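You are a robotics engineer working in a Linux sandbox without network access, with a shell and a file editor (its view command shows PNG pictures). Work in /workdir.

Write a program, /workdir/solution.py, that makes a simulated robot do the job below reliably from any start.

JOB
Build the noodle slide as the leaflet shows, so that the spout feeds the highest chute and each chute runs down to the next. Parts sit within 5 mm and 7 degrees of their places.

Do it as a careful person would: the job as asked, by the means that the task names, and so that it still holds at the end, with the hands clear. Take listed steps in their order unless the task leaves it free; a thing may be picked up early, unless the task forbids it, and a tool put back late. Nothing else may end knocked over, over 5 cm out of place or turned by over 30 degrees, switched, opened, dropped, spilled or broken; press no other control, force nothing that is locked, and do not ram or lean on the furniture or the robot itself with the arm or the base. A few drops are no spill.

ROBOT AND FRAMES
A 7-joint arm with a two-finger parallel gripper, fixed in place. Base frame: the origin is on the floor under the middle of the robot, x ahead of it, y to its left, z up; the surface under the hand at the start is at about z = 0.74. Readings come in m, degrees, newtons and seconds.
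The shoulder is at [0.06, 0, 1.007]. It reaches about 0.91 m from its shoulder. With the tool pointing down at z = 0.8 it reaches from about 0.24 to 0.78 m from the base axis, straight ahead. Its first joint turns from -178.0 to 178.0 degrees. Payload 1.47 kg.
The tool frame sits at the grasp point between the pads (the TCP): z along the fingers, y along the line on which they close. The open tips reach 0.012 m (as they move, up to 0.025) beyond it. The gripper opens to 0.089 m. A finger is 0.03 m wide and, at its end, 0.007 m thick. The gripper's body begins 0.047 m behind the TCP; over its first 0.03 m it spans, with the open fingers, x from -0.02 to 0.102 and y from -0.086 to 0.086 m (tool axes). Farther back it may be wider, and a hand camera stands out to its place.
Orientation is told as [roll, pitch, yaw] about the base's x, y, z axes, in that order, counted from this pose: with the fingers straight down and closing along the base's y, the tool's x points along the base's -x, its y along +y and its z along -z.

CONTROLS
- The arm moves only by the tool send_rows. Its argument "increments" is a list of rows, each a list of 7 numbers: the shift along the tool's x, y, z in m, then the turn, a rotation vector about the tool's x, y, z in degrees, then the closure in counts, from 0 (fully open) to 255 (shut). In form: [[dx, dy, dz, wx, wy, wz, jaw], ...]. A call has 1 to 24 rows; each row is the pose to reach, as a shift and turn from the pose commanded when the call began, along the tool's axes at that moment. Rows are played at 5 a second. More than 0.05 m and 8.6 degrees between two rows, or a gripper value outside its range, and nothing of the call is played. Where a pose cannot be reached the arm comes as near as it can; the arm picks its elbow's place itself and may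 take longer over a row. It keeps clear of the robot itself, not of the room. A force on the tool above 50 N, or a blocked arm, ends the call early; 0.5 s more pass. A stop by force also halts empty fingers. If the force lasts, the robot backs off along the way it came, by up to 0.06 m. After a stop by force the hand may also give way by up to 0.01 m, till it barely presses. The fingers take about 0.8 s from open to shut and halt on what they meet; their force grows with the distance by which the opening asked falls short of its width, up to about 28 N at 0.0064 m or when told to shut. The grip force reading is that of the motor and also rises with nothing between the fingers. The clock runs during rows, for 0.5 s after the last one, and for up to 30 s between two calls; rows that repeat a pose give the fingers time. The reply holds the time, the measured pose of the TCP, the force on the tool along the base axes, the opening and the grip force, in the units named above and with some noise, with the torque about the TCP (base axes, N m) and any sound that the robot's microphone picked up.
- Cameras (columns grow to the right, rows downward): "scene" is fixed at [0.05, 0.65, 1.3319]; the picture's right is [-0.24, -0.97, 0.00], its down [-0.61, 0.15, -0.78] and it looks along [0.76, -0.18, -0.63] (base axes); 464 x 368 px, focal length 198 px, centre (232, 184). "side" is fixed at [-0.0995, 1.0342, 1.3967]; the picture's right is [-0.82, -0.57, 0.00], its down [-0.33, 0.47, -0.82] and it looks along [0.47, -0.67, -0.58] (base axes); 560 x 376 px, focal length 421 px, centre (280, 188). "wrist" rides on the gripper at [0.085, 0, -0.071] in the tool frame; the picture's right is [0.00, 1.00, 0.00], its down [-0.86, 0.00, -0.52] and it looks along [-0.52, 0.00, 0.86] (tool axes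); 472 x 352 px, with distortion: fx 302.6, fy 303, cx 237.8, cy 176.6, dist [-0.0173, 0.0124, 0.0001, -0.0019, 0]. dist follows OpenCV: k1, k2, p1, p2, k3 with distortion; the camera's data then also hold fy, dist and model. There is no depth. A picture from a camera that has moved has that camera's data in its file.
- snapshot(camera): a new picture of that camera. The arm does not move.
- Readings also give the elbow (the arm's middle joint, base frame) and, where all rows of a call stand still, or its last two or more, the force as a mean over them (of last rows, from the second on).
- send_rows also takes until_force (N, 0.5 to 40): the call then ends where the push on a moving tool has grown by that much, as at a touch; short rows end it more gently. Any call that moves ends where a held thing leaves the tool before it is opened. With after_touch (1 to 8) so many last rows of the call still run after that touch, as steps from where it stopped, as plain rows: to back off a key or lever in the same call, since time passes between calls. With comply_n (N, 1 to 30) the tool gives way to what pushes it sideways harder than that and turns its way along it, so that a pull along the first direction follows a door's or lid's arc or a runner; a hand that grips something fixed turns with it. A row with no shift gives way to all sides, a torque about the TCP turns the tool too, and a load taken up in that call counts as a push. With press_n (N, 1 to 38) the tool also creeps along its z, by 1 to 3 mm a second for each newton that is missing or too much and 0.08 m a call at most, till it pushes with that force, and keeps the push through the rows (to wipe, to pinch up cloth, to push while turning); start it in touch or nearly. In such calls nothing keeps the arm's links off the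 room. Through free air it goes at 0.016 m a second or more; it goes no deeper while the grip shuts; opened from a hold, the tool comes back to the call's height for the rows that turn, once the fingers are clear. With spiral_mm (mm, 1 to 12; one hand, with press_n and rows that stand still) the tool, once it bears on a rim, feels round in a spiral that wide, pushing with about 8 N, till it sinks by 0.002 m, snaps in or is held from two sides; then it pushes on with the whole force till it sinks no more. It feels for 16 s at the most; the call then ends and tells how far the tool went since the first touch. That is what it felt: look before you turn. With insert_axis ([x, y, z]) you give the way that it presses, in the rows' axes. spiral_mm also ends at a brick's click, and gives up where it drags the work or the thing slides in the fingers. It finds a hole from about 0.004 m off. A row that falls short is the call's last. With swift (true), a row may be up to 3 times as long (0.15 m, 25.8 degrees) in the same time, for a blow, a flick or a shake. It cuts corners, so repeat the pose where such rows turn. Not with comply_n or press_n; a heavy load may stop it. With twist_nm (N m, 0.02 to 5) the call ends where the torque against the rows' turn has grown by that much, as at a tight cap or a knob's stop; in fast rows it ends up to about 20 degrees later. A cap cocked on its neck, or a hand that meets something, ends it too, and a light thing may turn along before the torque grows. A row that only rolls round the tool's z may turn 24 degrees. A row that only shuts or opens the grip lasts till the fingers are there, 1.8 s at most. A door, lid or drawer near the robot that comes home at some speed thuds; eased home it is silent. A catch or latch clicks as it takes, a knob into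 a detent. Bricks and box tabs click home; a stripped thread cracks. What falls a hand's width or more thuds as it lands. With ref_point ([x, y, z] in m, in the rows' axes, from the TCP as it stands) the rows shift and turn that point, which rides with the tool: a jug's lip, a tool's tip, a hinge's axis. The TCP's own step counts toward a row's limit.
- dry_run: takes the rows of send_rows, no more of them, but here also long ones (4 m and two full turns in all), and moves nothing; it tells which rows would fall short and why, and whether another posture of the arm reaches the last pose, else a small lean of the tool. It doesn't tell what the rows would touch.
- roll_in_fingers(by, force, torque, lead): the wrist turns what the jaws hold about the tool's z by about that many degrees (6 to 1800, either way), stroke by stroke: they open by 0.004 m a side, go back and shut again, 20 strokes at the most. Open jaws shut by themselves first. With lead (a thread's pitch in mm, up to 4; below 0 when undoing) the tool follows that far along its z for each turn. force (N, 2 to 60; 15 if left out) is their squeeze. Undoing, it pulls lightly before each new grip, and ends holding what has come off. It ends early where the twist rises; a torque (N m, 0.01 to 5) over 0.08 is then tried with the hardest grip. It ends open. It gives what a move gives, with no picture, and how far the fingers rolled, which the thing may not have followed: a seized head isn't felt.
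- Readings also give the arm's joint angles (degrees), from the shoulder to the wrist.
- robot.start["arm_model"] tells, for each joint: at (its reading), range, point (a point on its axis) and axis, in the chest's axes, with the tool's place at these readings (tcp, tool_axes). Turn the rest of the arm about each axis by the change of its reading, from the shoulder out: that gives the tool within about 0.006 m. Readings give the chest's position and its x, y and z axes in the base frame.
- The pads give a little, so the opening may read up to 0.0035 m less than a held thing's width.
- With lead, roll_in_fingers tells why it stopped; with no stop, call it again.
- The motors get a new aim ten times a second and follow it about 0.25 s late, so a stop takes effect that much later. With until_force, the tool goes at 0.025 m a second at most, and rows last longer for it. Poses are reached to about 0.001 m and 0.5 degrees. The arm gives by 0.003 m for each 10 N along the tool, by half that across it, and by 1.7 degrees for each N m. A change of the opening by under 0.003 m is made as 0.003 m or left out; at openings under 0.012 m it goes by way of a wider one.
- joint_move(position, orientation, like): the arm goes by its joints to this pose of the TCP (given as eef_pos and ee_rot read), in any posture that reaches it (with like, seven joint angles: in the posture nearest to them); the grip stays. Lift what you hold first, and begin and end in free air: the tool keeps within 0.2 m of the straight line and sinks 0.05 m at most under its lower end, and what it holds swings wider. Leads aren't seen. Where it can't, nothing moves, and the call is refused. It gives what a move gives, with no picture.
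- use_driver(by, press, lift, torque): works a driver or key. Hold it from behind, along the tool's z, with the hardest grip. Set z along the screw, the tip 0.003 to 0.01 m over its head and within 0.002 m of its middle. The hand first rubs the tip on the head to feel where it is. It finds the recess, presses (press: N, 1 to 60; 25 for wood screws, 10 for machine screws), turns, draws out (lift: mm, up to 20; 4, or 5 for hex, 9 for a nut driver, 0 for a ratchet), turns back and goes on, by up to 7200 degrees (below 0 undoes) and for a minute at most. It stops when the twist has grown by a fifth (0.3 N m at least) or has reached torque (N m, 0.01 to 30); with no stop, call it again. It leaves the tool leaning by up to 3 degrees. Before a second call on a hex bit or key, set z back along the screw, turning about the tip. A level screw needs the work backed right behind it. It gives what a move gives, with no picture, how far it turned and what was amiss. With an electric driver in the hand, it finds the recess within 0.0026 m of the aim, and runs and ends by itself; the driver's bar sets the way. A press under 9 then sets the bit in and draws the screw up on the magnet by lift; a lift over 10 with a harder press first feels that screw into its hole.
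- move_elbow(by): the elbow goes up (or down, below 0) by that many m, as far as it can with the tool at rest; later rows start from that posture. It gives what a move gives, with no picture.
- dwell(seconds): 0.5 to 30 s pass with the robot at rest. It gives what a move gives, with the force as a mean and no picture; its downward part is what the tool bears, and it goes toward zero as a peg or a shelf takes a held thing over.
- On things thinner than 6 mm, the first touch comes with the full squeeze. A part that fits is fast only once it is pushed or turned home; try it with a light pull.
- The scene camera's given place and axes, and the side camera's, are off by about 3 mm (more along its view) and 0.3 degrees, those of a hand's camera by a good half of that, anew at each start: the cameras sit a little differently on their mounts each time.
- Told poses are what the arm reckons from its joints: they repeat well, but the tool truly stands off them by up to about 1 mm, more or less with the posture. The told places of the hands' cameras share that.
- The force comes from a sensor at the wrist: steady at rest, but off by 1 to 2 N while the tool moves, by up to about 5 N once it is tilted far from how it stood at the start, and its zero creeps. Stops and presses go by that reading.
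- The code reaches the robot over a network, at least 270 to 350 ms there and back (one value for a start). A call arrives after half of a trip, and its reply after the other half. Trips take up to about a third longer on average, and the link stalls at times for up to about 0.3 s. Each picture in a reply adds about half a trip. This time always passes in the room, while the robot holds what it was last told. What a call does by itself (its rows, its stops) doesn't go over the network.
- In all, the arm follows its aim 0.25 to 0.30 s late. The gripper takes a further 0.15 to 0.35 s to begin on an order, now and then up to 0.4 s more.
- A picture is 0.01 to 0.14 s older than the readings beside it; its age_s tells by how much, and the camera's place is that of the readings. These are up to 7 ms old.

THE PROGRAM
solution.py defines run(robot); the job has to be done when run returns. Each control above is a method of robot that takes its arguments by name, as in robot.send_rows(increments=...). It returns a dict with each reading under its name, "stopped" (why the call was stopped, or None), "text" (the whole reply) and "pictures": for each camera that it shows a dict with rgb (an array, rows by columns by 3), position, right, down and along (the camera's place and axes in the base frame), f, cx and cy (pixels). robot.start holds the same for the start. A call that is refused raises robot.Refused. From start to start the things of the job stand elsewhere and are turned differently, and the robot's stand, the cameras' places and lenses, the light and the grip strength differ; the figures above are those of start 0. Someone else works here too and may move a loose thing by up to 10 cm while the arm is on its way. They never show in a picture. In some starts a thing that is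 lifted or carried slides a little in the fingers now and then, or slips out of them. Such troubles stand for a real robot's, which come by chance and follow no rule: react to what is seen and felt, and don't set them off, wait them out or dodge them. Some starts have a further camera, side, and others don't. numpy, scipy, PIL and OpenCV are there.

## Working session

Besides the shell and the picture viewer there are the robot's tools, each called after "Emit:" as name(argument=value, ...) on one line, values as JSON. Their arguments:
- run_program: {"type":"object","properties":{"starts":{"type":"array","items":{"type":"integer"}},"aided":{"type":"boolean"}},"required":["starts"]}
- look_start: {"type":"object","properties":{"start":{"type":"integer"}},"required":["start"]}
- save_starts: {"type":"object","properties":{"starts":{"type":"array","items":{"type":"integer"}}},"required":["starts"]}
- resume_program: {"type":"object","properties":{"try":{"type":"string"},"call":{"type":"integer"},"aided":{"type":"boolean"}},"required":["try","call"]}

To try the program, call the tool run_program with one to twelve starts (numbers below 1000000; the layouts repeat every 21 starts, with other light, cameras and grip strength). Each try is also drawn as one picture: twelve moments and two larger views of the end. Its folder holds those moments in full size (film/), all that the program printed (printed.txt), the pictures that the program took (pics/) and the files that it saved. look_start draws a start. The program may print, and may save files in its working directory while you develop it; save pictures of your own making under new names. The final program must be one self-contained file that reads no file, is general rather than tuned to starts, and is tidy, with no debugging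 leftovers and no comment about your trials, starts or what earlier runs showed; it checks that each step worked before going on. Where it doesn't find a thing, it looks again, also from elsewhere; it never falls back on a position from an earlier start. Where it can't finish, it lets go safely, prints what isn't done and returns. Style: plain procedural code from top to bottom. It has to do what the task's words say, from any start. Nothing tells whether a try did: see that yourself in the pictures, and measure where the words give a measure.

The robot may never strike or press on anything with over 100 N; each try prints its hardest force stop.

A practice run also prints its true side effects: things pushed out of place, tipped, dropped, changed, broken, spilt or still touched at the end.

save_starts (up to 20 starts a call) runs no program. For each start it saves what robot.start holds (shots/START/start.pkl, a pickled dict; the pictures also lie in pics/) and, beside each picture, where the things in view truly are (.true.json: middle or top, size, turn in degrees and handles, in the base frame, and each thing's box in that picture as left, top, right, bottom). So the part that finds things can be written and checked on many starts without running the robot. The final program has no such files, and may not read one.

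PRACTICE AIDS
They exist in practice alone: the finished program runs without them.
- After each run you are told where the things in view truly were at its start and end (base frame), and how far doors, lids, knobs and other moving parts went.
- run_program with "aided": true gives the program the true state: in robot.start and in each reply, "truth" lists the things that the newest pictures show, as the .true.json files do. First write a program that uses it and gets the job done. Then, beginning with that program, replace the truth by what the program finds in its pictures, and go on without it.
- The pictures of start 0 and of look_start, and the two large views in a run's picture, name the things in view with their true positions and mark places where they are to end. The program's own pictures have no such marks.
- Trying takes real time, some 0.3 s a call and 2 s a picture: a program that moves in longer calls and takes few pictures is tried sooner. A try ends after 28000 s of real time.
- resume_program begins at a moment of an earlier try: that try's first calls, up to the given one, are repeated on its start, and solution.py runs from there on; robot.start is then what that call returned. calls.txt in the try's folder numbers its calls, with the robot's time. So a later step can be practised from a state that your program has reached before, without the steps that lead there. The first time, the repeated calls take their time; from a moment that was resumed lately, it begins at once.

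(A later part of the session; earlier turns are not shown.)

```bash
cd /workdir; for f in src/[de]_*.py; do echo "#### $f"; cat $f; done
```

```text
#### src/d_see.py
# ---------------------------------------------------------------- pictures and fitting shapes to them

def camera_frame(picture):
    T = np.eye(4)
    u, _, v = np.linalg.svd(np.c_[picture['right'], picture['down'], picture['along']])
    T[:3, :3], T[:3, 3] = u @ v, picture['position']
    return T


def make_view(picture, hand, width):
    """The picture without distortion, with the camera's frame and the depth at which each pixel meets a finger."""
    K = np.array([[picture['f'], 0, picture['cx']], [0, picture.get('fy', picture['f']), picture['cy']], [0, 0, 1]])
    size = picture['rgb'].shape[1::-1]
    maps = cv2.initUndistortRectifyMap(K, np.array(picture.get('dist', [0] * 5), float), None, K, size, cv2.CV_32FC1)
    rgb = cv2.remap(np.ascontiguousarray(picture['rgb']), *maps, cv2.INTER_CUBIC, borderMode=cv2.BORDER_REPLICATE)
    depth = finger_depth(K, size, width)
    return SimpleNamespace(told=hand @ S.mount, K=K, size=size, rgb=rgb, depth=depth, fingers=depth < 1,
                           image=cv2.GaussianBlur(rgb.astype(np.float32), (0, 0), 0.7))


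def finger_depth(K, size, width):
    camera, depth = S.mount @ S.trim, np.ones(size[::-1], np.float32)
    rays = np.dstack([*np.meshgrid(*map(np.arange, size)), depth]) @ (camera[:3, :3] @ inverse(K)).T
    for low, high in hand_boxes(width)[:8]:
        a, b = (low - 0.0005 - camera[:3, 3]) / rays, (high + 0.0005 - camera[:3, 3]) / rays
        enter, leave = np.minimum(a, b).max(2), np.maximum(a, b).min(2)
        depth = np.where((enter < leave) & (enter > 0), np.minimum(depth, enter), depth)
    return ndimage.minimum_filter(depth, 5).astype(np.float32)


def to_camera(view):
    return inverse(view.told @ S.trim)


def pixels(view, points):
    return points[..., :2] / np.maximum(points[..., 2:], 0.01) * np.diag(view.K)[:2] + view.K[:2, 2]


def in_picture(view, points, border=4):
    """Which points (camera frame) are inside the picture and not behind a finger."""
    spots = pixels(view, points)
    inside = ((spots > border) & (spots < np.array(view.size) - 1 - border)).all(-1) & (points[..., 2] > 0.02)
    at = np.where(inside[..., None], spots, 0).round().astype(int)
    return inside & (~view.fingers[at[..., 1], at[..., 0]] | (points[..., 2] < view.depth[at[..., 1], at[..., 0]] + 0.002))


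def covered(points, triangles):
    """Which points (camera frame) lie behind one of the triangles."""
    triangles = triangles[np.linalg.det(triangles) < -1e-12]
    if not len(triangles) or not len(points):
        return np.zeros(len(points), bool)
    shares = inverse(triangles.transpose(0, 2, 1)).astype(np.float32) @ points.T.astype(np.float32)
    return ((shares.min(1) >= 0) & (shares.sum(1) > 1 + 0.0006 / np.linalg.norm(points, axis=1))).any(0)


def visible_edges(kind, T, view, others=()):
    """Numbers of the shape's edge points that show in the view; others are (kind, frame) that may hide them."""
    model, camera = S.shapes[kind], to_camera(view)
    M = camera @ T
    facing = ((inverse(M)[:3, 3] - model.edge)[:, None] * model.normals).sum(2) > 0
    shown = np.flatnonzero((facing[:, 0] != facing[:, 1]) | (model.crease & facing.all(1)))
    points = apply(M, model.edge[shown])
    keep = in_picture(view, points)
    for other, at in [(kind, T), *others]:
        if not keep.any():
            break
        outline = pixels(view, apply(camera @ at, S.shapes[other].skin[::10]))
        spots = pixels(view, points)
        near = keep & ((spots > outline.min(0) - 15) & (spots < outline.max(0) + 15)).all(1)
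        if near.any():
            keep[near] = ~covered(points[near], apply(camera @ at, S.shapes[other].triangles))
    return shown[keep]


def edge_peaks(kind, T, view, shown, reach):
    """Looks across each edge point: its place, the normal, and for each step along that an edge's offset and weight."""
    model, M = S.shapes[kind], to_camera(view) @ T
    spots = pixels(view, apply(M, model.edge[shown]))
    along = unit(1e4 * (pixels(view, apply(M, model.edge[shown] + 1e-4 * model.along[shown])) - spots))
    across, steps = along[:, ::-1] * [1, -1], np.arange(-reach - 0.75, reach + 0.76, 0.25)
    strip = np.zeros((len(shown), len(steps), 3))
    for k in (-1.5, 0, 1.5) if len(shown) else ():
        at = ((spots + k * along)[:, None] + steps[:, None] * across[:, None]).astype(np.float32)
        strip += cv2.remap(view.image, at, None, cv2.INTER_CUBIC, borderMode=cv2.BORDER_REPLICATE) / 3
    slope = np.linalg.norm(strip[:, 4:] - strip[:, :-4], axis=2)
    a, b, c = slope[:, :-2], slope[:, 1:-1], slope[:, 2:]
    offsets = steps[3:-3] + 0.25 * np.clip(0.5 * (a - c) / np.minimum(a - 2 * b + c, -1e-6), -1, 1)
    return spots, across, offsets, ((b >= a) & (b > c)) * (0.7 * b ** 2 / (b ** 2 + 36) + 0.3 * b / (b + 25))


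def edge_matches(kind, T, view, shown, reach):
    """For each edge point the nearest clear edge in the picture: its place, the normal and a weight."""
    spots, across, offsets, weights = edge_peaks(kind, T, view, shown, reach)
    best = np.arange(len(shown)), (weights * np.exp(-0.5 * (offsets / (1.5 * reach)) ** 2)).argmax(1)
    return spots + offsets[best][:, None] * across, across, weights[best]


def nudge(x):
    T = np.eye(4)
    T[:3, :3], T[:3, 3] = Rotation.from_rotvec(x[3:]).as_matrix(), x[:3]
    return T


def slopes(misses, x):
    miss = misses(x)
    return miss, np.array([(misses(x + 1e-5 * e) - miss) / 1e-5 for e in np.eye(len(x))]).T


def robust_step(misses, weights, x, spread, scale):
    """One robust least-squares step on x, which is drawn toward zero by its spread."""
    miss, J = slopes(misses, x)
    J, step = J * spread, np.zeros(len(x))
    for _ in range(6):
        w = weights / (1 + ((miss + J @ step) / scale) ** 2)
        step = -np.linalg.solve(J.T @ (J * w[:, None]) + 4 * np.eye(len(x)), J.T @ (w * miss) + 4 * x / spread)
    return x + step * spread


def best_step(misses, peaks, x, spread):
    """Tries a shrinking swarm of steps on x; returns the one that lays most edge points on peaks."""
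    rng = np.random.default_rng(0)
    rows = rng.permutation(len(peaks))[:300]
    J, peaks = slopes(misses, x)[1][rows].astype(np.float32), np.pad(peaks[rows], [(0, 0), (12, 12)])
    shape = np.linalg.cholesky(inverse(J.T @ J / max(1, len(rows)) / (peaks.shape[1] / 14) ** 2 + np.diag(spread ** -2.0)))
    swarm, offsets = np.zeros((1, 6)), np.arange(-12, 13) / 4
    for size, blur in ((1, 1.6), (0.4, 1.1), (0.2, 0.8), (0.1, 0.7), (0.05, 0.7)):
        swarm = np.vstack([swarm, swarm[rng.integers(len(swarm), size=600)] + size * rng.normal(size=(600, 6)) @ shape.T])
        merit = ndimage.grey_dilation(np.log(peaks + 1e-3), structure=-0.5 * (offsets[None] / blur) ** 2)
        at = np.clip(4 * swarm.astype(np.float32) @ J.T + peaks.shape[1] / 2, 0, peaks.shape[1] - 1).astype(int)
        score = np.exp(merit)[np.arange(len(rows)), at].sum(1) - 0.004 * len(rows) * (((x + swarm) / spread) ** 2).sum(1)
        swarm = swarm[np.argsort(-score)[:20]]
    return x + swarm[0]


def fit(kind, T, views, spread, others=(), axes=None, reaches=None):
    """Moves the shape onto the pictures' edges. spread: how freely it shifts (m) and turns (rad) in the frame axes."""
    axes = frame(*T[:3, 3]) if axes is None else axes
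    local, x, spread = inverse(axes) @ T, np.zeros(6), np.array(spread) + 1e-7
    edge, cameras = S.shapes[kind].edge, [to_camera(view) for view in views]
    wide = int(np.clip(3.2 / np.linalg.norm(views[0].told[:3, 3] - apply(T, edge).mean(0)), 6, 18))
    for reach in reaches or (wide, max(4, wide // 3), 2, 1.5):
        shown = [visible_edges(kind, T, view, others) for view in views]
        found = [(edge_peaks if reach > 3 else edge_matches)(kind, T, view, k, reach) for view, k in zip(views, shown)]

        def misses(x):
            at = axes @ nudge(x) @ local
            return np.concatenate([((pixels(view, apply(camera @ at, edge[k])) - spots) * across).sum(1)
                                   for view, camera, k, (spots, across, *_) in zip(views, cameras, shown, found)])

        weights = np.concatenate([each[-1] for each in found])
        if len(weights):
            x = best_step(misses, weights, x, spread) if reach > 3 else robust_step(misses, weights, x, spread, 0.35 * reach)
        T = axes @ nudge(x) @ local
    return T


def edge_score(kind, T, views, others=(), detail=False, blur=0.8):
    """The share of the shape's visible edges that the pictures confirm, and how many points that rests on."""
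    marks = []
    for view in views:
        shown = visible_edges(kind, T, view, others)
        shown = shown[S.shapes[kind].detail[shown]] if detail else shown
        spots, _, offsets, weights = edge_peaks(kind, T, view, shown, round(2.5 * blur))
        glare = S.shapes[kind].light[shown] & (view.image[tuple(spots.round().astype(int).T[::-1])].min(1) > 243)
        marks += list(np.maximum((weights * np.exp(-0.5 * (offsets / blur) ** 2)).max(1), 0.4 * glare))
    return sum(marks) / max(1, len(marks)), len(marks)


def flattened(view, image, plane, size, cell, border):
    """The picture laid onto a plane, as a grid of this size and cell that is centred on the plane's origin."""
    grid = np.array([[cell, 0, -cell * (size[0] - 1) / 2], [0, cell, -cell * (size[1] - 1) / 2], [0, 0, 0], [0, 0, 1]])
    return cv2.warpPerspective(image, view.K @ (to_camera(view) @ plane)[:3] @ grid, size,
                               flags=cv2.INTER_LINEAR | cv2.WARP_INVERSE_MAP, borderMode=border)


def spot_basin(view):
    """The frame at which the empty basin's pattern fits this view best, and how well."""
    x, y = np.meshgrid(np.arange(-37, 38) * 4.0, np.arange(-28, 29) * 4.0)
    pattern = np.where((abs(x) > 139) | (abs(y) > 103), 0.6, 0.0)
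    pattern[abs(np.hypot(x - RING[0], y - RING[1]) - 29) < 3] = 1
    pattern[abs(np.maximum(abs(x - PUMP_FRAME[0]), abs(y - PUMP_FRAME[1])) - 24.5) < 3] = 1
    for px, py in PEGS.values():
        pattern[np.hypot(x - px, y - py) < 19] = 1
    pattern = cv2.GaussianBlur(pattern.astype(np.float32), (0, 0), 1.2)
    bright = cv2.GaussianBlur(view.image[..., 0], (0, 0), 2)
    eye, along = view.told[:3, 3], view.told[:3, 2]
    middle = eye + along * (TABLE + 0.018 - eye[2]) / along[2]
    best = (-1, None)
    for yaw in range(0, 360, 4):
        plane = frame(*middle, yaw=yaw)
        match = cv2.matchTemplate(flattened(view, bright, plane, (235, 217), 0.004, cv2.BORDER_REPLICATE), pattern, cv2.TM_CCOEFF_NORMED)
        _, score, _, (i, j) = cv2.minMaxLoc(match)
        if score > best[0]:
            best = (score, plane @ frame((i - 80) * 0.004, (j - 80) * 0.004, -0.018))
    return best


#### src/e_find.py
# ---------------------------------------------------------------- finding things by colour

HUES = [(GREEN, -0.3, -1.1), (GREEN, -0.18, -0.7), (GREEN, -0.05, -0.9), (PALE, 0, -0.22), (PALE, 0, -0.42),
        (BLUE, -0.3, 0.18), (BLUE, -0.7, 0.35), (WHITE, 0.01, -0.04), (WHITE, 0.06, -0.12), (DARK, -0.15, -0.1),
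        (WOOD, 0.11, -0.27), (WOOD, 0.17, -0.45), (WOOD, 0.2, -0.75)]


def chroma(rgb):
    logs = np.log(np.maximum(rgb, 1))
    return logs[..., ::2] - logs[..., 1:2]


def calibrate(basin, views):
    """Finds the camera's true seat on the hand and its colour cast from views of the empty basin; returns the basin's frame."""
    spread = np.array([0.01, 0.01, 0.0003, 1e-7, 1e-7, 0.05] + [0.004] * 3 + [0.008] * 3)
    x, edge, T = np.zeros(12), S.shapes['basin'].edge, basin
    x[6:] = *S.trim[:3, 3], *Rotation.from_matrix(S.trim[:3, :3]).as_rotvec()
    for reach in (4, 3, 2, 1.5, 1.5):
        shown = [visible_edges('basin', T, view, [('basin wall', T)]) for view in views]
        found = [edge_matches('basin', T, view, k, reach) for view, k in zip(views, shown)]

        def misses(x):
            return np.concatenate([((pixels(view, apply(inverse(view.told @ nudge(x[6:])) @ basin @ nudge(x[:6]), edge[k])) - spots) * across).sum(1)
                                   for view, k, (spots, across, _) in zip(views, shown, found)])

        x = robust_step(misses, np.concatenate([w for _, _, w in found]), x, spread, 0.35 * reach)
        T, S.trim = basin @ nudge(x[:6]), nudge(x[6:])
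    if any(count > 200 and score < 0.3 for score, count in (edge_score('basin', T, [view], [('basin wall', T)], blur=1.2) for view in views)):
        raise Trouble('the basin has moved')
    discs = np.vstack([circle(14, PEG_FOOT) + (*place, 0) for place in PEGS.values()]) / 1000
    samples = []
    for view in views:
        points = apply(to_camera(view) @ T, discs)
        at = pixels(view, points[in_picture(view, points)]).round().astype(int)
        samples += list(chroma(view.image[at[:, 1], at[:, 0]]))
    S.cast = np.array([1, 0.7]) * (np.median(samples, 0) - (0, -0.3))
    return T


def colour_labels(view):
    """The colour class of each pixel."""
    hues = np.array(HUES)
    distance = (((chroma(view.image) - S.cast)[..., None, :] - hues[:, 1:]) ** 2 * (1, 0.25)).sum(-1)
    labels = hues[distance.argmin(-1), 0].astype(np.uint8)
    light = view.image.max(2)
    around = cv2.medianBlur(light.astype(np.uint8), 61)
    labels[np.isin(labels, (WHITE, PALE)) & (light < np.minimum(0.5 * around + 20, 120))] = DARK
    warm = labels == WOOD
    gy, gx = np.gradient(np.log(light + 15)) * cv2.erode(warm.astype(np.uint8), np.ones((3, 3), np.uint8))
    xx, xy, yy = (cv2.GaussianBlur(product, (0, 0), 3) for product in (gx * gx, gx * gy, gy * gy))
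    labels[warm & ((xx + yy) / 2 - np.hypot((xx - yy) / 2, xy) > 0.026 ** 2)] = WICKER
    return labels


CELL, GRID, TABLE_FRONT = 0.004, (281, 201), -0.25
RESTS = {'short post': [(90, 0)], 'medium post': [(90, 0)], 'tall post': [(90, 0)], 'riser': [(92, 0)], 'pump': [(90, 0)],
         'strainer': [(89, 0), (180, 0)], 'spout': [(14, 95), (14, -95), (180, 0)], 'chute': [(0, 85), (0, -85), (173, 0), (28, 0)]}


def colour_shares(views):
    """For each colour and each cell over the table round the basin, the share of the views that show that colour there."""
    shares = np.zeros((43, GRID[1], GRID[0], 6), np.float32)
    for view in views:
        marks = (colour_labels(view)[..., None] == np.arange(6)).astype(np.float32)
        marks[..., 5] = 1
        marks[view.fingers] = 0
        for k, layer in enumerate(shares):
            layer += flattened(view, marks, S.area @ frame(z=k * CELL), GRID, CELL, cv2.BORDER_CONSTANT)
    return np.ascontiguousarray(np.moveaxis(shares[..., :5] / np.maximum(shares[..., 5:] + 0.3, 2.3), 3, 0))


def resting(kind, pitch, roll):
    """The frame of a part that rests on the origin, turned over by these angles."""
    T = frame(pitch=pitch, roll=roll)
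    points = apply(T, S.shapes[kind].skin)
    return shifted(T, -np.r_[points.mean(0)[:2], points[:, 2].min()]) if pitch or roll else T


def probes(kind, rest):
    """Points on a resting part that show from above and points just beside it, with their colours and weights."""
    model, rng = S.shapes[kind], np.random.default_rng(0)
    skin, beside = apply(rest, model.skin), apply(rest, model.skin + 0.009 * model.outward)
    shown, clear = 0, 0
    for yaw in (0, 90, 180, 270):
        camera = inverse(frame(yaw=yaw, pitch=25) @ frame(z=0.5, pitch=180))
        triangles = apply(camera @ rest, model.triangles)
        shown = shown + ~covered(apply(camera, skin), triangles)
        clear = clear + ~covered(2 * apply(camera, beside), triangles) * (beside[:, 2] > 0)
    on, off = (rng.choice(len(skin), 150, p=odds / odds.sum()) for odds in (shown, clear ** 2))
    return np.vstack([skin[on], beside[off]]), model.paint[np.r_[on, on]], np.repeat([1 / 150, -1 / 150], 150)


def guesses(kind, shares, rests):
    """Likely frames of a part by the colour shares, with their scores, the best first."""
    pad = 32
    padded, found = np.pad(shares, [(0, 0), (0, 3), (pad, pad), (pad, pad)]), []
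    for pitch, roll in rests:
        rest = resting(kind, pitch, roll)
        points, colours, weights = probes(kind, rest)
        round_part = kind not in ('chute', 'spout', 'pump') and pitch % 180 == 0
        yaws = [0] if round_part else range(0, 90 if (kind, pitch) == ('pump', 0) else 360, 10)
        scores = np.zeros((len(yaws), GRID[1], GRID[0]), np.float32)
        for score, yaw in zip(scores, yaws):
            cells = (apply(frame(yaw=yaw), points) / CELL).round().astype(int) + (pad, pad, 0)
            for (i, j, k), colour, weight in zip(cells, colours, weights):
                cv2.scaleAdd(padded[colour, k, j:j + GRID[1], i:i + GRID[0]], weight, score, score)
        peaks = (scores == ndimage.maximum_filter(scores, (9, 13, 13), mode='wrap')) & (scores > 0.05)
        found += [(scores[n, j, i], S.area @ frame((i - GRID[0] // 2) * CELL, (j - GRID[1] // 2) * CELL, 0, yaws[n]) @ rest)
                  for n, j, i in np.argwhere(peaks)]
    return sorted(found, key=lambda guess: -guess[0])


def sight_table(kind):
    """Points on a part's skin with their colours, directions round it, and the area that each point shows toward each."""
    model, k = S.shapes[kind], np.arange(120) + 0.5
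    pick = np.arange(0, len(model.skin), len(model.skin) // 260)
    ways = np.c_[np.sqrt(1 - (k / 60 - 1) ** 2)[:, None] * np.c_[np.cos(2.4 * k), np.sin(2.4 * k)], k / 60 - 1]
    areas = [np.maximum(0, model.outward[pick] @ way) * ~covered(model.skin[pick] - way, model.triangles - way) for way in ways]
    return model.skin[pick], model.paint[pick], ways, np.array(areas)


def mark_news(view, known):
    """Notes in a view where it shows each colour anew (1) or shows another (-1), and how deep the known things leave it open."""
    points, paint = apply(to_camera(view), skin_of(known)), np.concatenate([S.shapes[kind].paint for kind, _ in known])
    inside = in_picture(view, points, 0)
    nearest = np.full(view.size[::-1], 8000 + WOOD)
    np.minimum.at(nearest, tuple(pixels(view, points[inside]).round().astype(int).T[::-1]), (points[inside, 2] * 1000).astype(int) * 8 + paint[inside])
    (depth, expected), labels = np.divmod(ndimage.minimum_filter(nearest, 7), 8), colour_labels(view)
    old = (labels == expected) | ((labels == PALE) & (expected == GREEN))
    kindred = [(PALE,), (GREEN, WHITE), (), (PALE,), ()]
    marks = [np.where(labels == colour, 1.0 * ~old, np.isin(labels, near) - 1.0) * ~view.fingers for colour, near in enumerate(kindred)]
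    view.news, view.open = ndimage.gaussian_filter(marks, (0, 1.5, 1.5)), np.where(old, depth / 1000 + 0.006, 9)


def cover(kind, frames, views):
    """For each frame, how much new colour in the views the part would explain, and how much of it would show."""
    skin, paint, ways, areas = S.sights[kind]
    explained, shown = 0, 1e-9
    for view in views:
        M = to_camera(view) @ frames
        points = apply(M, skin)
        i, j = np.moveaxis(np.clip(pixels(view, points) + 0.5, 0, np.array(view.size) - 1).astype(int), -1, 0)
        area = areas[((M[:, None, :3, 3] @ M[:, :3, :3])[:, 0] @ ways.T).argmin(1)] * (points[..., 2] < view.open[j, i])
        explained, shown = explained + (area * view.news[paint, j, i]).sum(1), shown + area.sum(1)
    return explained, shown


def tumble(kind, T, views):
    """The frame near T, turned any way, in which the part best explains new colours in the views; and how well."""
    rng, skin = np.random.default_rng(0), S.sights[kind][0]
    middle, turn, swarm = frame(*skin.mean(0)), 0.007 / np.sqrt(skin.var(0).sum() - skin.var(0)), T[None]
    for size in (1, 1, 0.6, 0.4, 0.3, 0.2, 0.13, 0.08):
        moves = np.tile(np.eye(4), (300, 1, 1))
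        moves[:, :3, 3] = size * rng.normal(0, 0.008, (300, 3))
        moves[:, :3, :3] = Rotation.from_rotvec(size * rng.normal(0, turn, (300, 3))).as_matrix()
        swarm = np.vstack([swarm, swarm[rng.integers(len(swarm), size=300)] @ middle @ moves @ inverse(middle)])
        swarm[:, 2, 3] += np.maximum(0, TABLE - apply(swarm, skin)[..., 2].min(1))
        swarm = swarm[np.argsort(-cover(kind, swarm, views)[0])[:12]]
    return swarm[0], np.divide(*cover(kind, swarm, views))[0]


ON_TABLE = [0.006, 0.006, 0.0025, 0, 0, 0.15]
SNUG = [0.0015, 0.0015, 0.001, 0.012, 0.012, 0.04]
PROPPED = [0.006, 0.006, 0.0025, 0.02, 0.02, 0.15]
LOOSE = [0.006, 0.006, 0.005, 0.08, 0.08, 0.12]
FINE, SURE = (5, 2, 1.5), 0.42


def confidence(kind, T, views, others, by_detail=False):
    """How well the pictures confirm a thing's edges; by_detail gives its telling detail half of the say."""
    (whole, count), (detail, few) = edge_score(kind, T, views, others), edge_score(kind, T, views, others, True)
    return ((whole + detail) / 2 if (by_detail or kind == 'chute') and few > 8 else whole) * min(1, count / 50)


def look_alikes(kind, T, views, others):
    """Frames that a fit could take for T: turned about the part's axis or, for a chute, shifted along its trough."""
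    if kind in PEGS or kind == 'riser':
        return [T @ frame(yaw=yaw) for yaw in (-30, -15, 15, 30, 45)]
    scans = {'spout': [T @ frame(yaw=yaw) for yaw in range(0, 360, 6)],
             'chute': [T @ frame(x, 0, -0.123 * x) for x in np.arange(-0.06, 0.06, 0.002) if abs(x) > 0.005]}
    return heapq.nlargest(1, scans.get(kind, []), lambda at: edge_score(kind, at, views[:2], others, True, 2)[0])


def flips(kind, T):
    """Frames in which a part turned over fills much the same space as in T."""
    if kind == 'chute':
        return [T @ RIM @ frame(yaw=180) @ inverse(RIM)]
    middle = frame(z=LENGTHS[kind] / 2000)
    turns = [(0, 180), (0, 90), (0, -90), (90, 0), (-90, 0)][:5 if kind == 'pump' else 1]
    return [T @ middle @ frame(pitch=pitch, roll=roll) @ inverse(middle) for pitch, roll in turns]


def settle(kind, T, views, others, spread):
    """Fits a guessed part to the views, and its look-alikes too; returns the best frame and its confidence."""
    views = showing(kind, T, views)[:5]
    if not views:
        return T, 0
    found = [fit(kind, T, views, spread, others)]
    if spread is not PROPPED:
        found += [fit(kind, at, views, spread, others, reaches=FINE) for at in look_alikes(kind, found[0], views, others)]
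    if kind == 'chute' and spread is ON_TABLE:
        found.append(fit(kind, fit(kind, T @ frame(yaw=180), views, spread, others), views, spread, others))
    scores = [confidence(kind, at, views, others, True) + 0.02 * (at is found[0]) for at in found]
    T = fit(kind, found[np.argmax(scores)], views, spread, others, reaches=FINE)
    return T, confidence(kind, T, views, others)


def openness(T, views):
    """How much more a strainer's top than its bottom looks open in the views: a bright rim round a dark inside."""
    total = 0
    for view in views:
        M = to_camera(view) @ T
        for z, sign in ((0.048, 1), (0, -1)):
            facing, rings = sign * unit(inverse(M)[:3, 3] - [0, 0, z])[2], apply(M, np.array([circle(r, z) for r in (0.024, 0.018)]))
            if facing > 0.3 and in_picture(view, rings).all():
                rim, inside = np.median(view.image[tuple(pixels(view, rings).round().astype(int).T[::-1])][..., 1], 0)
                total += sign * facing * np.clip(np.log((rim + 5) / (inside + 5)) - 0.2, -0.2, 0.2)
    return total / len(views)


def odds(kind, T, views):
    """What speaks for or against a part lying so, apart from its edges and colours."""
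    on_its_peg = kind in SHOULDERS and tilt_of(T) > 150
    return (openness(T, views) if kind == 'strainer' else 0) - 0.15 * on_its_peg - 50 * max(0, TABLE - 0.003 - bottom(kind, T))


def settle_fallen(kind, T, views, others):
    """Fits a part that may lie any way up to views with their news marked; returns the best frame and its confidence."""
    views = showing(kind, T, views)[:5]
    if not views:
        return T, 0
    turned = np.array([T] + [at if kind == 'strainer' else tumble(kind, at, views)[0] for at in flips(kind, T)])
    found = [settle(kind, at, views, others, LOOSE) for at in turned[np.argsort(-cover(kind, turned, views)[0])[:3]]]
    explained, shown = cover(kind, np.array([at for at, _ in found]), views)
    scores = [confidence(kind, at, views, others, True) + odds(kind, at, views) for at, _ in found]
    log('ways', kind, np.round(scores, 2), (explained / shown.max()).round(2), [round(tilt_of(at)) for at, _ in found], quiet=True)
    return found[np.argmax(scores + explained / shown.max())]


def bottom(kind, T):
    return apply(T, S.shapes[kind].skin)[:, 2].min()


def middle_of(kind, T):
    return apply(T, S.shapes[kind].skin.mean(0))


def skin_of(things):
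    return np.vstack([np.zeros((0, 3))] + [apply(T, S.shapes[kind].skin) for kind, T in things])


def overlaps(kind, T, things):
    """Whether a part in this frame would take the place of one of the things."""
    near = [thing for thing in things if np.linalg.norm(thing[1][:3, 3] - T[:3, 3]) < 0.25]
    return bool(near) and (cKDTree(skin_of(near)).query(apply(T, S.shapes[kind].skin[::5]))[0] < 0.008).mean() > 0.3


def upright(T):
    """Whether a part with this frame stands on the table."""
    return abs(T[2, 3] - TABLE) < 0.005 and tilt_of(T) < 4


def standing_options(kind, count, shares, views):
    """(colour score, frame, edge score) of places where a part may stand on the table."""
    known = things()[2:]
    fresh = (guess for guess in guesses(kind, shares, [(0, 0)]) if not overlaps(kind, guess[1], known))
    return [(colour, *settle(kind, T, views, known, ON_TABLE)) for colour, T in islice(fresh, 4 * count)]


def fallen_options(kind, count, shares, views):
    """(colour score, frame, edge score) of ways in which a part may have come to rest anywhere, or on one of its seats."""
    known, tumbled, options = things(), [], []
    fresh = (guess for guess in guesses(kind, shares, [(0, 0)] + RESTS[kind]) if not overlaps(kind, guess[1], known[2:]))
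    seats = [(0.4, S.basin @ places[0] @ frame(z=0.006)) for places in free_places(kind)]
    for colour, T in seats + list(islice(fresh, 8 + 6 * count)):
        if near := showing(kind, T, views)[:6]:
            T, match = tumble(kind, T, near)
            tumbled.append((colour / 2 + match / 3, T))
    tried = []
    for colour, T in sorted(tumbled, key=lambda option: -option[0]):
        if len(tried) < 3 + 3 * count and not any(np.linalg.norm((at - T)[:3, 3]) < 0.01 and angle_between(at, T) < 30 for at in tried):
            tried.append(T)
            options.append((colour, *settle_fallen(kind, T, views, known)))
    return options


def locate(kinds, views, fallen):
    """Finds parts of these kinds in the views, apart from the known ones; fallen ones may lie any way."""
    shares, options = colour_shares(views), []
    for view in views if fallen else ():
        mark_news(view, things())
    for kind in dict.fromkeys(kinds):
        for colour, T, edges in (fallen_options if fallen else standing_options)(kind, kinds.count(kind), shares, views):
            edges -= 0.08 * sum(other == kind and np.linalg.norm(at - middle_of(kind, T)) < 0.02 for other, at in S.mirages)
            log('option', kind, '%.2f %.2f' % (colour, edges), T=T, quiet=True)
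            if edges > max(SURE, 0.56 - 0.5 * colour) and bottom(kind, T) > TABLE - 0.006:
                options.append((edges + 0.5 * colour + fallen * odds(kind, T, views), kind, T))
    found, wanted = [], list(kinds)
    for score, kind, T in sorted(options, key=lambda option: -option[0]):
        if kind in wanted and not overlaps(kind, T, things()[2:] + found):
            found.append((kind, T))
            wanted.remove(kind)
    return found


def bare_wood(view, known):
    """Where the view shows the bare table or one of the known things."""
    labels = colour_labels(view)
    bare = np.isin(labels, (WOOD, WICKER)) | ((labels == PALE) & (view.image[..., 0] > 240))
    bare = cv2.morphologyEx(bare.astype(np.uint8), cv2.MORPH_OPEN, np.ones((5, 5), np.uint8))
    _, patches, stats, _ = cv2.connectedComponentsWithStats(bare)
    bare[stats[patches, cv2.CC_STAT_AREA] < 600] = 0
    for kind, T in known:
        corners = apply(to_camera(view) @ T, S.shapes[kind].skin[::3])
        if corners[:, 2].min() > 0.03:
            outline = cv2.convexHull(pixels(view, corners).round().astype(np.int32))
            cv2.polylines(cv2.fillConvexPoly(bare, outline, 1), [outline], True, 1, 9)
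    return bare


def map_clutter(views, known):
    """Points that wrap whatever else stands on the table: the space through which few views see bare wood."""
    size, cell, heights, votes = (121, 91), 0.01, np.arange(0.01, 0.28, 0.01), 0
    for view in views:
        marks = np.dstack([bare_wood(view, known) * ~view.fingers, ~view.fingers]).astype(np.float32)
        marks = cv2.erode(marks, np.ones((3, 3), np.uint8))
        votes += np.array([flattened(view, marks, S.area @ frame(z=z), size, cell, cv2.BORDER_CONSTANT) > 0.9 for z in heights])
    share = votes[..., 0] / np.maximum(1, votes[..., 1])
    y, x = np.mgrid[:size[1], :size[0]]
    ground = apply(S.area, np.stack([x - size[0] // 2, y - size[1] // 2, 0 * x], -1) * cell)
    over_table = (y > size[1] // 2 + TABLE_FRONT / cell) & (np.linalg.norm(ground[..., :2], axis=-1) > 0.24)
    apart = cKDTree(skin_of(known)[:, :2]).query(ground[..., :2])[0] > 0.04
    taken = ndimage.binary_dilation((share[0] <= 0.5 * apart) & over_table, np.ones((1, 3)))
    depth = (y - np.maximum.accumulate(np.where(taken, 0, y), 0)) * cell
    tops = ((share <= 0.2 * apart) * heights[:, None, None] * (heights[:, None, None] <= np.maximum(0.085, 1.45 * depth + 0.01))).max(0)
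    solid = heights[:, None, None] <= np.maximum(0.025, ndimage.maximum_filter(tops * taken, 3)) * taken
    k, j, i = np.nonzero(solid & ~ndimage.binary_erosion(np.pad(solid, [(1, 0), (0, 0), (0, 0)], 'edge'))[1:])
    return ground[j, i] + heights[k, None] * [0, 0, 1]
```

```bash
cd /workdir; for f in src/[fg]_*.py; do echo "#### $f"; cat $f; done
```

```text
#### src/f_plan.py
# ---------------------------------------------------------------- planning grips

APPROACH, LIFT, HOVER, RETREAT, RELEASE = 0.07, 0.018, 0.024, 0.05, 0.007
FACES = np.arange(11.25, 360, 22.5)
GRIP_DEPTHS = {'pump': (24, (16, 10, 4, -2)), 'strainer': (33, (15, 9, 3)), 'spout': (17, (10, 5, 0))}


def standing_ways(kind):
    """(frame at the middle of a grip, how far the fingertips pass it in mm, cost, whether it may seat the part)."""
    pitches, square = (0, -10, 10, -20, 20, -30, 30, -40, 40, -50, 50, -65, 65), (0, 90, 180, 270)
    if kind == 'chute':
        across = [(RIM @ frame(x / 1000, yaw=yaw, pitch=pitch), depth, abs(x) / 40 + (pitch / 25) ** 2 + (14 - depth) / 6, True)
                  for x in (0, -20, 20, -40, 40, -58, 58) for yaw in (0, 180) for pitch in pitches for depth in (14, 6)]
        on_wall = [(RIM @ frame(x / 1000, np.sign(roll) * 0.018, roll=roll) @ frame(yaw=yaw, pitch=pitch),
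                    (34 * abs(np.sin(np.radians(roll))) - 2 - 15 * abs(np.sin(np.radians(pitch)))) / np.cos(np.radians(pitch)),
                    1 + abs(x) / 40 + (pitch / 25) ** 2 + abs(abs(roll) - 30) / 10, False)
                   for x in (0, -20, 20, -40, 40, -55, 55) for yaw in (0, 180) for pitch in pitches[:11] for roll in (-25, 25, -35, 35, -45, 45)]
        return across + on_wall
    height, depths = GRIP_DEPTHS.get(kind) or (SHOULDERS[kind] - 15, (16, 8, 1, -3))
    ways = [(frame(z=height / 1000, yaw=yaw, pitch=pitch), depth, (pitch / 25) ** 2 + (depths[0] - depth) / 6, True)
            for yaw in (square if kind == 'pump' else FACES) for pitch in pitches for depth in depths]
    if kind in ('pump', 'riser'):
        ways += [(frame(z=(SHOULDERS[kind] + 7) / 1000, yaw=yaw, pitch=pitch), depth, (pitch / 25) ** 2 + (26 - depth) / 5, True)
                 for yaw in square for pitch in pitches[:9] for depth in (5, 2.5, 0, -2)]
    return ways


def fallen_ways(kind):
    """More ways, as above, for a part that lies or leans: from its side or its foot, on a chute's end wall or collar, on a nozzle."""
    slants = [sign * pitch for sign in (1, -1) for pitch in (30, 37, 45, 53, 60, 75, 90, 105, 120, 127, 135, 143, 150, 170)]
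    if kind == 'chute':
        ways = [(RIM @ frame(x, roll=roll) @ frame(yaw=yaw, pitch=pitch), depth, 3 + abs(x) / 0.04 + (pitch / 30) ** 2, False)
                for x in (0, -0.035, 0.035, -0.058, 0.058) for yaw in (0, 180) for pitch in (0, -20, 20, -40, 40)
                for roll in (-90, 90, 180) for depth in (12, 5)]
        ways += [(RIM @ frame(-0.0727, 0, -0.012, yaw, pitch) @ frame(0.015 * np.sign(pitch) * -1), 0, 4, False)
                 for yaw in (90, 270) for pitch in (-53, -45, -37, 37, 45, 53)]
        return ways + [(frame(z=z, yaw=yaw, pitch=pitch), depth, 3, False)
                       for z in (0.002, 0.007) for yaw in FACES for pitch in slants if abs(pitch) > 110 for depth in (4, -2)]
    length, yaws = LENGTHS[kind], (0, 90, 180, 270) if kind == 'pump' else FACES
    ways = [(frame(z=height / 1000, yaw=yaw, pitch=pitch), depth, 1 + abs(height - length / 2) / 30 + (10 - depth) / 4, False)
            for height in (0, *np.linspace(13, length - 13, max(2, length // 36)), length) for yaw in yaws for pitch in slants for depth in (10, 4, -1)]
    if kind == 'spout':
        ways += [(frame(x, 0, 0.02, yaw, pitch), depth, 3, False)
                 for x in (0.034, 0.042) for yaw in (0, 180) for pitch in range(-90, 181, 15) for depth in (10, 4)]
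    return ways + [(frame(z=length / 2000, yaw=yaw, roll=roll), depth, 3, False) for yaw in FACES - 11.25 for roll in (-90, 90) for depth in (8, 3)]


@cache
def grips(kind, fallen):
    """The ways in which the fingers get a fair hold of a part, each with the tool's frame in the part's and the width."""
    model, found = S.shapes[kind], []
    points = np.vstack([model.skin, model.edge[model.crease]])
    for middle, depth, cost, seats in standing_ways(kind) + (fallen_ways(kind) if fallen else []):
        x, y, z = apply(inverse(middle @ DOWN), points).T
        tip = depth / 1000
        inner, outer = (y[(abs(x) < 0.015 + more / 2) & (z < tip + more) & (z > tip - 0.047)] for more in (-0.004, 0.001))
        nozzle = kind == 'spout' and (abs(y) > 0.014)[(abs(x) < 0.017) & (z < tip + 0.002) & (points[:, 0] > 0.017)].any()
        if len(inner) > 8 and np.ptp(outer) < min(0.07, np.ptp(inner) + 0.0015) and not nozzle:
            at = middle @ DOWN @ frame(0, (outer.max() + outer.min()) / 2, tip - tip_depth(np.ptp(outer)))
            if box_gap(at, hand_boxes(np.ptp(outer) + 0.004)[2:], model.skin) > 0.003:
                end_on = np.exp(-(np.linalg.norm(unit((at @ S.mount - middle)[:3, 3])[:2]) / 0.35) ** 2) * (kind in (*PEGS, 'riser'))
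                found.append(SimpleNamespace(at=at, width=np.ptp(outer), opening=np.ptp(outer) + (0.01 if fallen else 0.022 if seats else 0.012),
                                             cost=cost + 40 * middle[2, 3] * end_on, seats=seats))
    return found


def things(without=None):
    """(kind, frame) of the basin and of the parts whose places are known."""
    basin = [] if S.basin is None else [('basin', S.basin), ('basin wall', S.basin)]
    return basin + [(part.kind, part.T) for part in S.parts if part is not without and part is not S.held and part.T is not None]


def world(without=None):
    return cKDTree(np.vstack([S.clutter, skin_of(things(without))]))


def reach(tools, lift, back):
    """Postures for tool frames, for them lifted and for them drawn back, and the cost of each set."""
    q, cost = np.zeros((3, len(tools), 7)), np.full(len(tools), np.inf)
    fine = (tools[:, 2, 2] < -0.3) & (tools[:, 2, 3] > TABLE)
    q[0, fine], cost[fine] = postures(tools[fine])
    for k, goals in ((1, shifted(tools, [0, 0, lift])), (2, tools @ frame(z=-back))):
        fine = np.isfinite(cost)
        q[k, fine], ok = solve(goals[fine], q[0, fine], 12)
        cost[fine] += np.where(ok, 0, np.inf)
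    return q, cost


def squeeze(gap):
    return 6 * np.maximum(0, 1 - gap / 0.018) ** 2


def crowding(q, width, cloud, least):
    """The cost of how near the hand comes to things in these three postures and between them."""
    gap = 0.04
    for found in clearances(np.array([q[0], q[1], q[2], (q[0] + q[2]) / 2]), width, cloud):
        gap = min(gap, found)
        if gap < least:
            return np.inf
    return squeeze(gap)


def grip_costs(ways, frames, back):
    """For each frame of a part and each grip: the arm's postures, their cost, and that of the fingers' nearness to the table."""
    tools = np.reshape(frames, (-1, 1, 4, 4)) @ np.array([grip.at for grip in ways])
    gap = lowest(tools, np.array([hand_boxes(grip.width) for grip in ways])) - TABLE
    q, cost = np.zeros((*gap.shape, 3, 7)), np.full(gap.shape, np.inf)
    found, cost[gap > 0] = reach(tools[gap > 0], HOVER, back)
    q[gap > 0] = found.transpose(1, 0, 2)
    return q, cost, squeeze(gap + 0.006)


def cheapest_chain(cost, ways, standing, seats, toll):
    """The price and the (frame, grip) pairs of the best chain of moves from frame 0 to one of the seats that follow it."""
    own, first = np.array([grip.cost for grip in ways]), 1 + seats
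    seated = np.where([grip.seats for grip in ways], cost[1:first].min(0), np.inf)
    value = np.full(len(cost), np.inf)
    for _ in range(4):
        onward = (cost[first:] + value[first:, None]).min(0, initial=np.inf) + toll
        totals = cost + own + np.minimum(onward, np.where(standing[:, None], seated, np.inf))
        value = totals.min(1)
    at, pairs = 0, []
    while np.isfinite(value[0]) and not 0 < at < first:
        g = totals[at].argmin()
        to = 1 + cost[1:first, g].argmin() if standing[at] and seated[g] <= onward[g] else first + (cost[first:, g] + value[first:]).argmin()
        pairs, at = pairs + [(at, g), (to, g)], to
    return value[0], pairs


def free_spots(part, near):
    """Roomy places on the table within easy reach, the best first, as frames."""
    x, y = np.mgrid[-0.4:0.41:0.02, TABLE_FRONT + 0.05:0.2:0.02]
    spots = apply(S.area, np.c_[x.ravel(), y.ravel(), np.zeros(x.size)])
    room = cKDTree(world(part).data[:, :2]).query(spots[:, :2])[0]
    room = np.minimum(room, y.ravel() - TABLE_FRONT + 0.02)
    cost = (25 * np.maximum(0, 0.11 - room) + 8 * np.maximum(0, abs(np.linalg.norm(spots[:, :2] - S.shoulder[:2], axis=1) - 0.5) - 0.08)
            + 2 * np.linalg.norm(spots[:, :2] - near[:2], axis=1) + np.where(room > 0.04, 0, np.inf))
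    while np.isfinite(cost.min()):
        spot = spots[cost.argmin()]
        cost[np.linalg.norm(spots - spot, axis=1) < 0.09] = np.inf
        yield frame(*spot[:2], TABLE)


def rests_at(part, T, spot, rests):
    """Frames in which a part, now at T, can rest at this spot clear of other things; a lying round part keeps its top side."""
    cloud, skin = world(part), S.shapes[part.kind].skin[::4]
    side = {'chute': 360, 'spout': 360, 'pump': 90}.get(part.kind, 22.5)
    roll = frame(yaw=side * round((180 - np.degrees(np.arctan2(T[2, 1], T[2, 0]))) / side))
    frames = [spot @ frame(yaw=yaw) @ resting(part.kind, *rest) @ roll for rest in rests for yaw in range(0, 360, 30)]
    return [T for T in frames if cloud.query(apply(T, skin), distance_upper_bound=0.03)[0].min() > 0.018]


def doubt(part, T):
    """Forgets where a part is, and trusts later sightings at T less."""
    S.mirages.append((part.kind, middle_of(part.kind, T)))
    part.T = None


def plan_move(part, step, direct, awkward):
    """The first move of the cheapest chain that seats a part: at once if direct, or after it was set down elsewhere or otherwise."""
    cloud, toll = world(part), 5 + 3 * part.moves
    ways, seats = grips(part.kind, awkward), len(step.places)
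    frames = [part.T, *S.basin @ step.places]
    q, cost, near = map(np.concatenate, zip(grip_costs(ways, frames[:1], APPROACH), grip_costs(ways, frames[1:], RETREAT)))
    for tried in S.tried:
        tools = part.T @ np.array([grip.at for grip in ways])
        cost[0] += 2 * np.exp(-(np.linalg.norm((tools - tried)[:, :3, 3], axis=1) / 0.02) ** 2 - (angle_between(tools, tried) / 25) ** 2)
    checked, spots = set(), islice(free_spots(part, part.T[:3, 3]), 3)
    while len(checked) < 4000:
        usable, standing = np.flatnonzero(np.isfinite(cost + near).any(0)), tilt_of(np.array(frames)) <= 8
        standing[0] &= direct
        price, pairs = cheapest_chain((cost + near)[:, usable], [ways[g] for g in usable], standing, seats, toll)
        pairs = [(f, usable[g]) for f, g in pairs]
        for f, g in set(pairs) - checked:
            near[f, g] = crowding(q[f, g], ways[g].width + RELEASE if 0 < f <= seats else ways[g].opening, cloud, 0.003 - 0.002 * awkward)
        if not checked.issuperset(pairs):
            checked.update(pairs)
            continue
        good_enough = price < toll + 2 or (pairs and len(frames) > 1 + seats)
        if good_enough or not np.isfinite(cost[0] + near[0]).any() or (spot := next(spots, None)) is None:
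            break
        more = rests_at(part, part.T, spot, [(0, 0)] + RESTS[part.kind][:3] * int(tilt_of(part.T) > 8))
        frames += more
        q, cost, near = map(np.concatenate, zip((q, cost, near), grip_costs(ways, more, APPROACH)))
    log('plan', len(ways), len(frames), len(checked), len(pairs) // 2, quiet=True)
    if not pairs or not checked.issuperset(pairs):
        return None
    to, g = pairs[1]
    return SimpleNamespace(grip=ways[g], goal=frames[to], q=q[0, g, 2], price=price, seating=to <= seats)


def steps():
    """The leaflet's steps: name, kind of part, its place in the basin's frame, and the turns that fit as well."""
    square, posts = (0, 90, 180, 270), list(PEGS)
    plan = [('strainer', 'strainer', (*RING, BASIN_FLOOR), range(0, 360, 90)), ('pump', 'pump', (*PUMP_FRAME, BASIN_FLOOR), square)]
    plan += [(post, post, (*PEGS[post], PEG_FOOT), square) for post in posts]
    plan += [('chute on the ' + post, 'chute', (*PEGS[post], PEG_FOOT + SHOULDERS[post]), [yaw]) for post, yaw in zip(posts, (180, -90, 0))]
    plan += [('riser', 'riser', (*PUMP_FRAME, BASIN_FLOOR + SHOULDERS['pump']), square),
             ('spout', 'spout', (*PUMP_FRAME, BASIN_FLOOR + SHOULDERS['pump'] + SHOULDERS['riser']), [0])]
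    return [SimpleNamespace(name=name, kind=kind, places=np.array([frame(*np.divide(place, 1000), yaw) for yaw in yaws]))
            for name, kind, place, yaws in plan]
#### src/g_look.py
# ---------------------------------------------------------------- looking round

EYE = np.array([[0, 0, 1, 0], [1, 0, 0, 0], [0, 1, 0, 0], [0, 0, 0, 1.0]])
SURVEY = [(0, -0.1), (-0.3, -0.12), (-0.3, 0.12), (0, 0.1), (0.3, 0.12), (0.3, -0.12)]


def snap():
    take_reading(S.robot.dwell(seconds=0.5), S.aim)
    return make_view(S.robot.snapshot(camera='wrist')['pictures']['wrist'], tool(), S.reading['grip_width'])


def look_at(target, distance, views):
    """Adds a view of the target to the views, from another side than those that show it already."""
    cameras = np.array([frame(*target, yaw, pitch) @ frame(-distance * share) @ EYE
                        for yaw in range(0, 360, 20) for pitch in (54, 66, 78, 90, 102, 114) for share in (0.9, 1.1)])
    tools = cameras @ inverse(S.mount)
    q, cost = postures(tools)
    cost += abs(q - joints()).sum(1) / 500 + 1.5 * (1 + cameras[:, 2, 2]) + np.maximum(0, -25 - q[:, 1]) / 5
    for view in views:
        if in_picture(view, apply(to_camera(view), target), 30):
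            apart = np.linalg.norm(cameras[:, :3, 2] - unit(target - view.told[:3, 3]), axis=1)
            cost += 3 * np.exp(-(apart / 0.35) ** 2) + 0.7 * np.exp(-(angle_between(cameras, view.told) / 60) ** 2)
    cloud = world()
    order = np.argsort(cost)[:np.isfinite(cost).sum()]
    roomy = (k for k, gap in zip(order, clearances(q[order], FULL_OPEN, cloud)) if gap > 0.025)
    if len(order) and any(travel(tools[k], q[k], cloud) for k in islice(roomy, 5)):
        set_jaw(FULL_OPEN)
        views.append(snap())


def showing(kind, T, views):
    """The views that show most of a thing, the nearest first."""
    points = apply(T, S.shapes[kind].skin[::20])
    views = [view for view in views if in_picture(view, apply(to_camera(view), points)).mean() > 0.5]
    return sorted(views, key=lambda view: np.linalg.norm(view.told[:3, 3] - T[:3, 3]))


def fit_basin(T, views):
    """The basin's frame near T, if the views confirm it."""
    views = showing('basin', T, views)[:4] or views[-1:]
    others = [('basin wall', T)] + [(part.kind, T @ part.place) for part in S.parts if part.place is not None]
    others += [(S.held.kind, tool() @ S.held.in_hand)] if S.held else []
    found = fit('basin', T, views, [0.004, 0.004, 0.001, 0, 0, 0.02], others)
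    score, count = edge_score('basin', found, views, others)
    log('basin score %.2f %d' % (score, count), ((found - T)[:3, 3] * 1e3).round(1), round(yaw_of(found) - yaw_of(T), 1))
    if count < 60:
        return S.basin
    return frame(*found[:2, 3], T[2, 3], yaw_of(found)) if score > 0.38 else None


def set_basin(T):
    S.basin = T
    for part in S.parts:
        if part.place is not None:
            part.T = T @ part.place


def find_basin(targets):
    """Looks at one target after the other till the basin shows."""
    views = []
    for target in targets:
        count = len(views)
        look_at(target, 0.5, views)
        if len(views) > count:
            score, T = spot_basin(views[-1])
            T = fit_basin(T, views[-1:]) if score > 0.35 else None
            if T is not None:
                return set_basin(T)
    raise Trouble('the basin is not in sight')


def free_places(kind):
    """The steps' places (basin frame) that are open to a part of this kind."""
    taken = [part.place[:3, 3] for part in S.parts if part.place is not None]
    return [step.places for step in S.steps if step.kind == kind and not any(np.allclose(step.places[0, :3, 3], at) for at in taken)]


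def note(part, T, score, views):
    """Notes a part that was fitted at T as seated, if the views agree with that as well, or else as loose or lost."""
    part.T, part.place = None, None
    for places in free_places(part.kind):
        seats = S.basin @ places
        k = angle_between(seats, T).argmin()
        near = showing(part.kind, seats[k], views)[:5]
        if near and np.linalg.norm((seats[k] - T)[:3, 3]) < 0.016:
            snug = confidence(part.kind, fit(part.kind, seats[k], near, SNUG, things(), reaches=FINE), near, things())
            log('snug %.2f' % snug)
            if snug > max(SURE - 0.04, score - 0.08):
                part.T, part.place = seats[k], places[k]
    if part.T is None and score > SURE:
        part.T = frame(*T[:2, 3], TABLE, yaw_of(T)) if upright(T) else shifted(T, [0, 0, max(0, TABLE - bottom(part.kind, T))])
    log('note', part.kind, '%.2f' % score, 'lost' if part.T is None else 'loose' if part.place is None else 'seated', part=part, T=T)


def refit(part, views, spread=None):
    """Fits a part anew where it is taken to be."""
    if spread or upright(part.T) or part.place is not None:
        return note(part, *settle(part.kind, part.T, views, things(part), spread or (ON_TABLE if upright(part.T) else LOOSE)), views)
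    for view in showing(part.kind, part.T, views)[:5]:
        mark_news(view, things(part))
    note(part, *settle_fallen(part.kind, part.T, views, things(part)), views)


def carries(part):
    """Whether another part is seated on this one."""
    return part.place is not None and any(other.place is not None and np.allclose(other.place[:2, 3], part.place[:2, 3])
                                          and other.place[2, 3] > part.place[2, 3] for other in S.parts)


def check_parts(views):
    """Fits the known parts anew where the views show them, and forgets those that are no longer there."""
    for part in sorted((part for part in S.parts if part.T is not None), key=lambda part: -part.T[2, 3]):
        if not carries(part) and len(showing(part.kind, part.T, views)) > 1:
            refit(part, views)


def search_parts(views, fallen):
    """Looks in the views for the parts whose places are unknown; returns whether all are known now."""
    lost = [part for part in S.parts if part.T is None]
    for kind, T in locate([part.kind for part in lost], views, fallen) if lost else ():
        part = next(part for part in lost if part.kind == kind and part.T is None)
        note(part, T, confidence(kind, T, showing(kind, T, views)[:5], things()), views)
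    return all(part.T is not None for part in S.parts)


def survey(views, rounds):
    """Adds views of the whole work area."""
    for x, y in (SURVEY + SURVEY[::-1])[:6 * rounds]:
        look_at(apply(S.area, np.array([x, y, 0.03])), 0.5, views)


def first_look():
    """Finds the basin, the camera's true seat, the parts and whatever else stands about."""
    S.floor, S.basin = TABLE + 0.28, None
    S.parts = [SimpleNamespace(kind=step.kind, T=None, place=None, moves=0) for step in S.steps]
    find_basin([np.r_[S.shoulder[:2] + radius * np.array([np.cos(turn), np.sin(turn)]), TABLE]
                for radius in (0.56, 0.7, 0.4) for turn in np.radians([40, 5, -35, -70, 75])])
    S.area, views = frame(*S.basin[:2, 3], TABLE, yaw_of(S.basin)), []
    survey(views, 2)
    T = fit_basin(S.basin, views)
    if T is None:
        raise Trouble('the basin has moved')
    set_basin(calibrate(T, views))
    if not search_parts(views, False):
        survey(views, 1)
        search_parts(views, False) or search_parts(views, True)
    S.clutter = map_clutter(views, things()[1:])
    S.floor = TABLE + 0.05
    for _ in range(4):
        look_at(S.basin[:3, 3], 0.27, views)
    set_basin(calibrate(S.basin, views + views[-4:]))
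    S.floor, S.surveyed = TABLE, True
    log('survey', views=views)


def rise():
    """Takes the empty hand up, over the height of anything loose."""
    hand = tool()
    if hand[2, 3] < TABLE + 0.26:
        line(hand @ frame(z=-0.03))
        q = raised(joints(), [TABLE + 0.27])[0]
        if q is not None and path_clear([joints(), q], S.reading['grip_width'], world(), None, 0.008):
            joint_move(forward(q)[0][0], q)


def take_stock(near):
    """Looks again, first round the place of a trouble and then everywhere, till all things are accounted for."""
    rise()
    S.floor, views = TABLE + 0.17, []
    try:
        for target in [near] * 3 + [S.basin[:3, 3]] * 2:
            look_at(np.r_[target[:2], TABLE + 0.05], 0.42, views)
        T = fit_basin(S.basin, views)
        if T is None:
            find_basin([S.basin[:3, 3]] * 4)
        else:
            set_basin(T)
        for attempt in range(3):
            check_parts(views)
            if search_parts(views, True):
                break
            survey(views, 1)
        S.floor = TABLE + 0.1
        for part in S.parts:
            if part.T is not None and part.place is None and not upright(part.T):
                for _ in range(3):
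                    look_at(middle_of(part.kind, part.T), 0.28, views)
                refit(part, views)
    finally:
        S.floor = TABLE
        log('stock', views=views)
```

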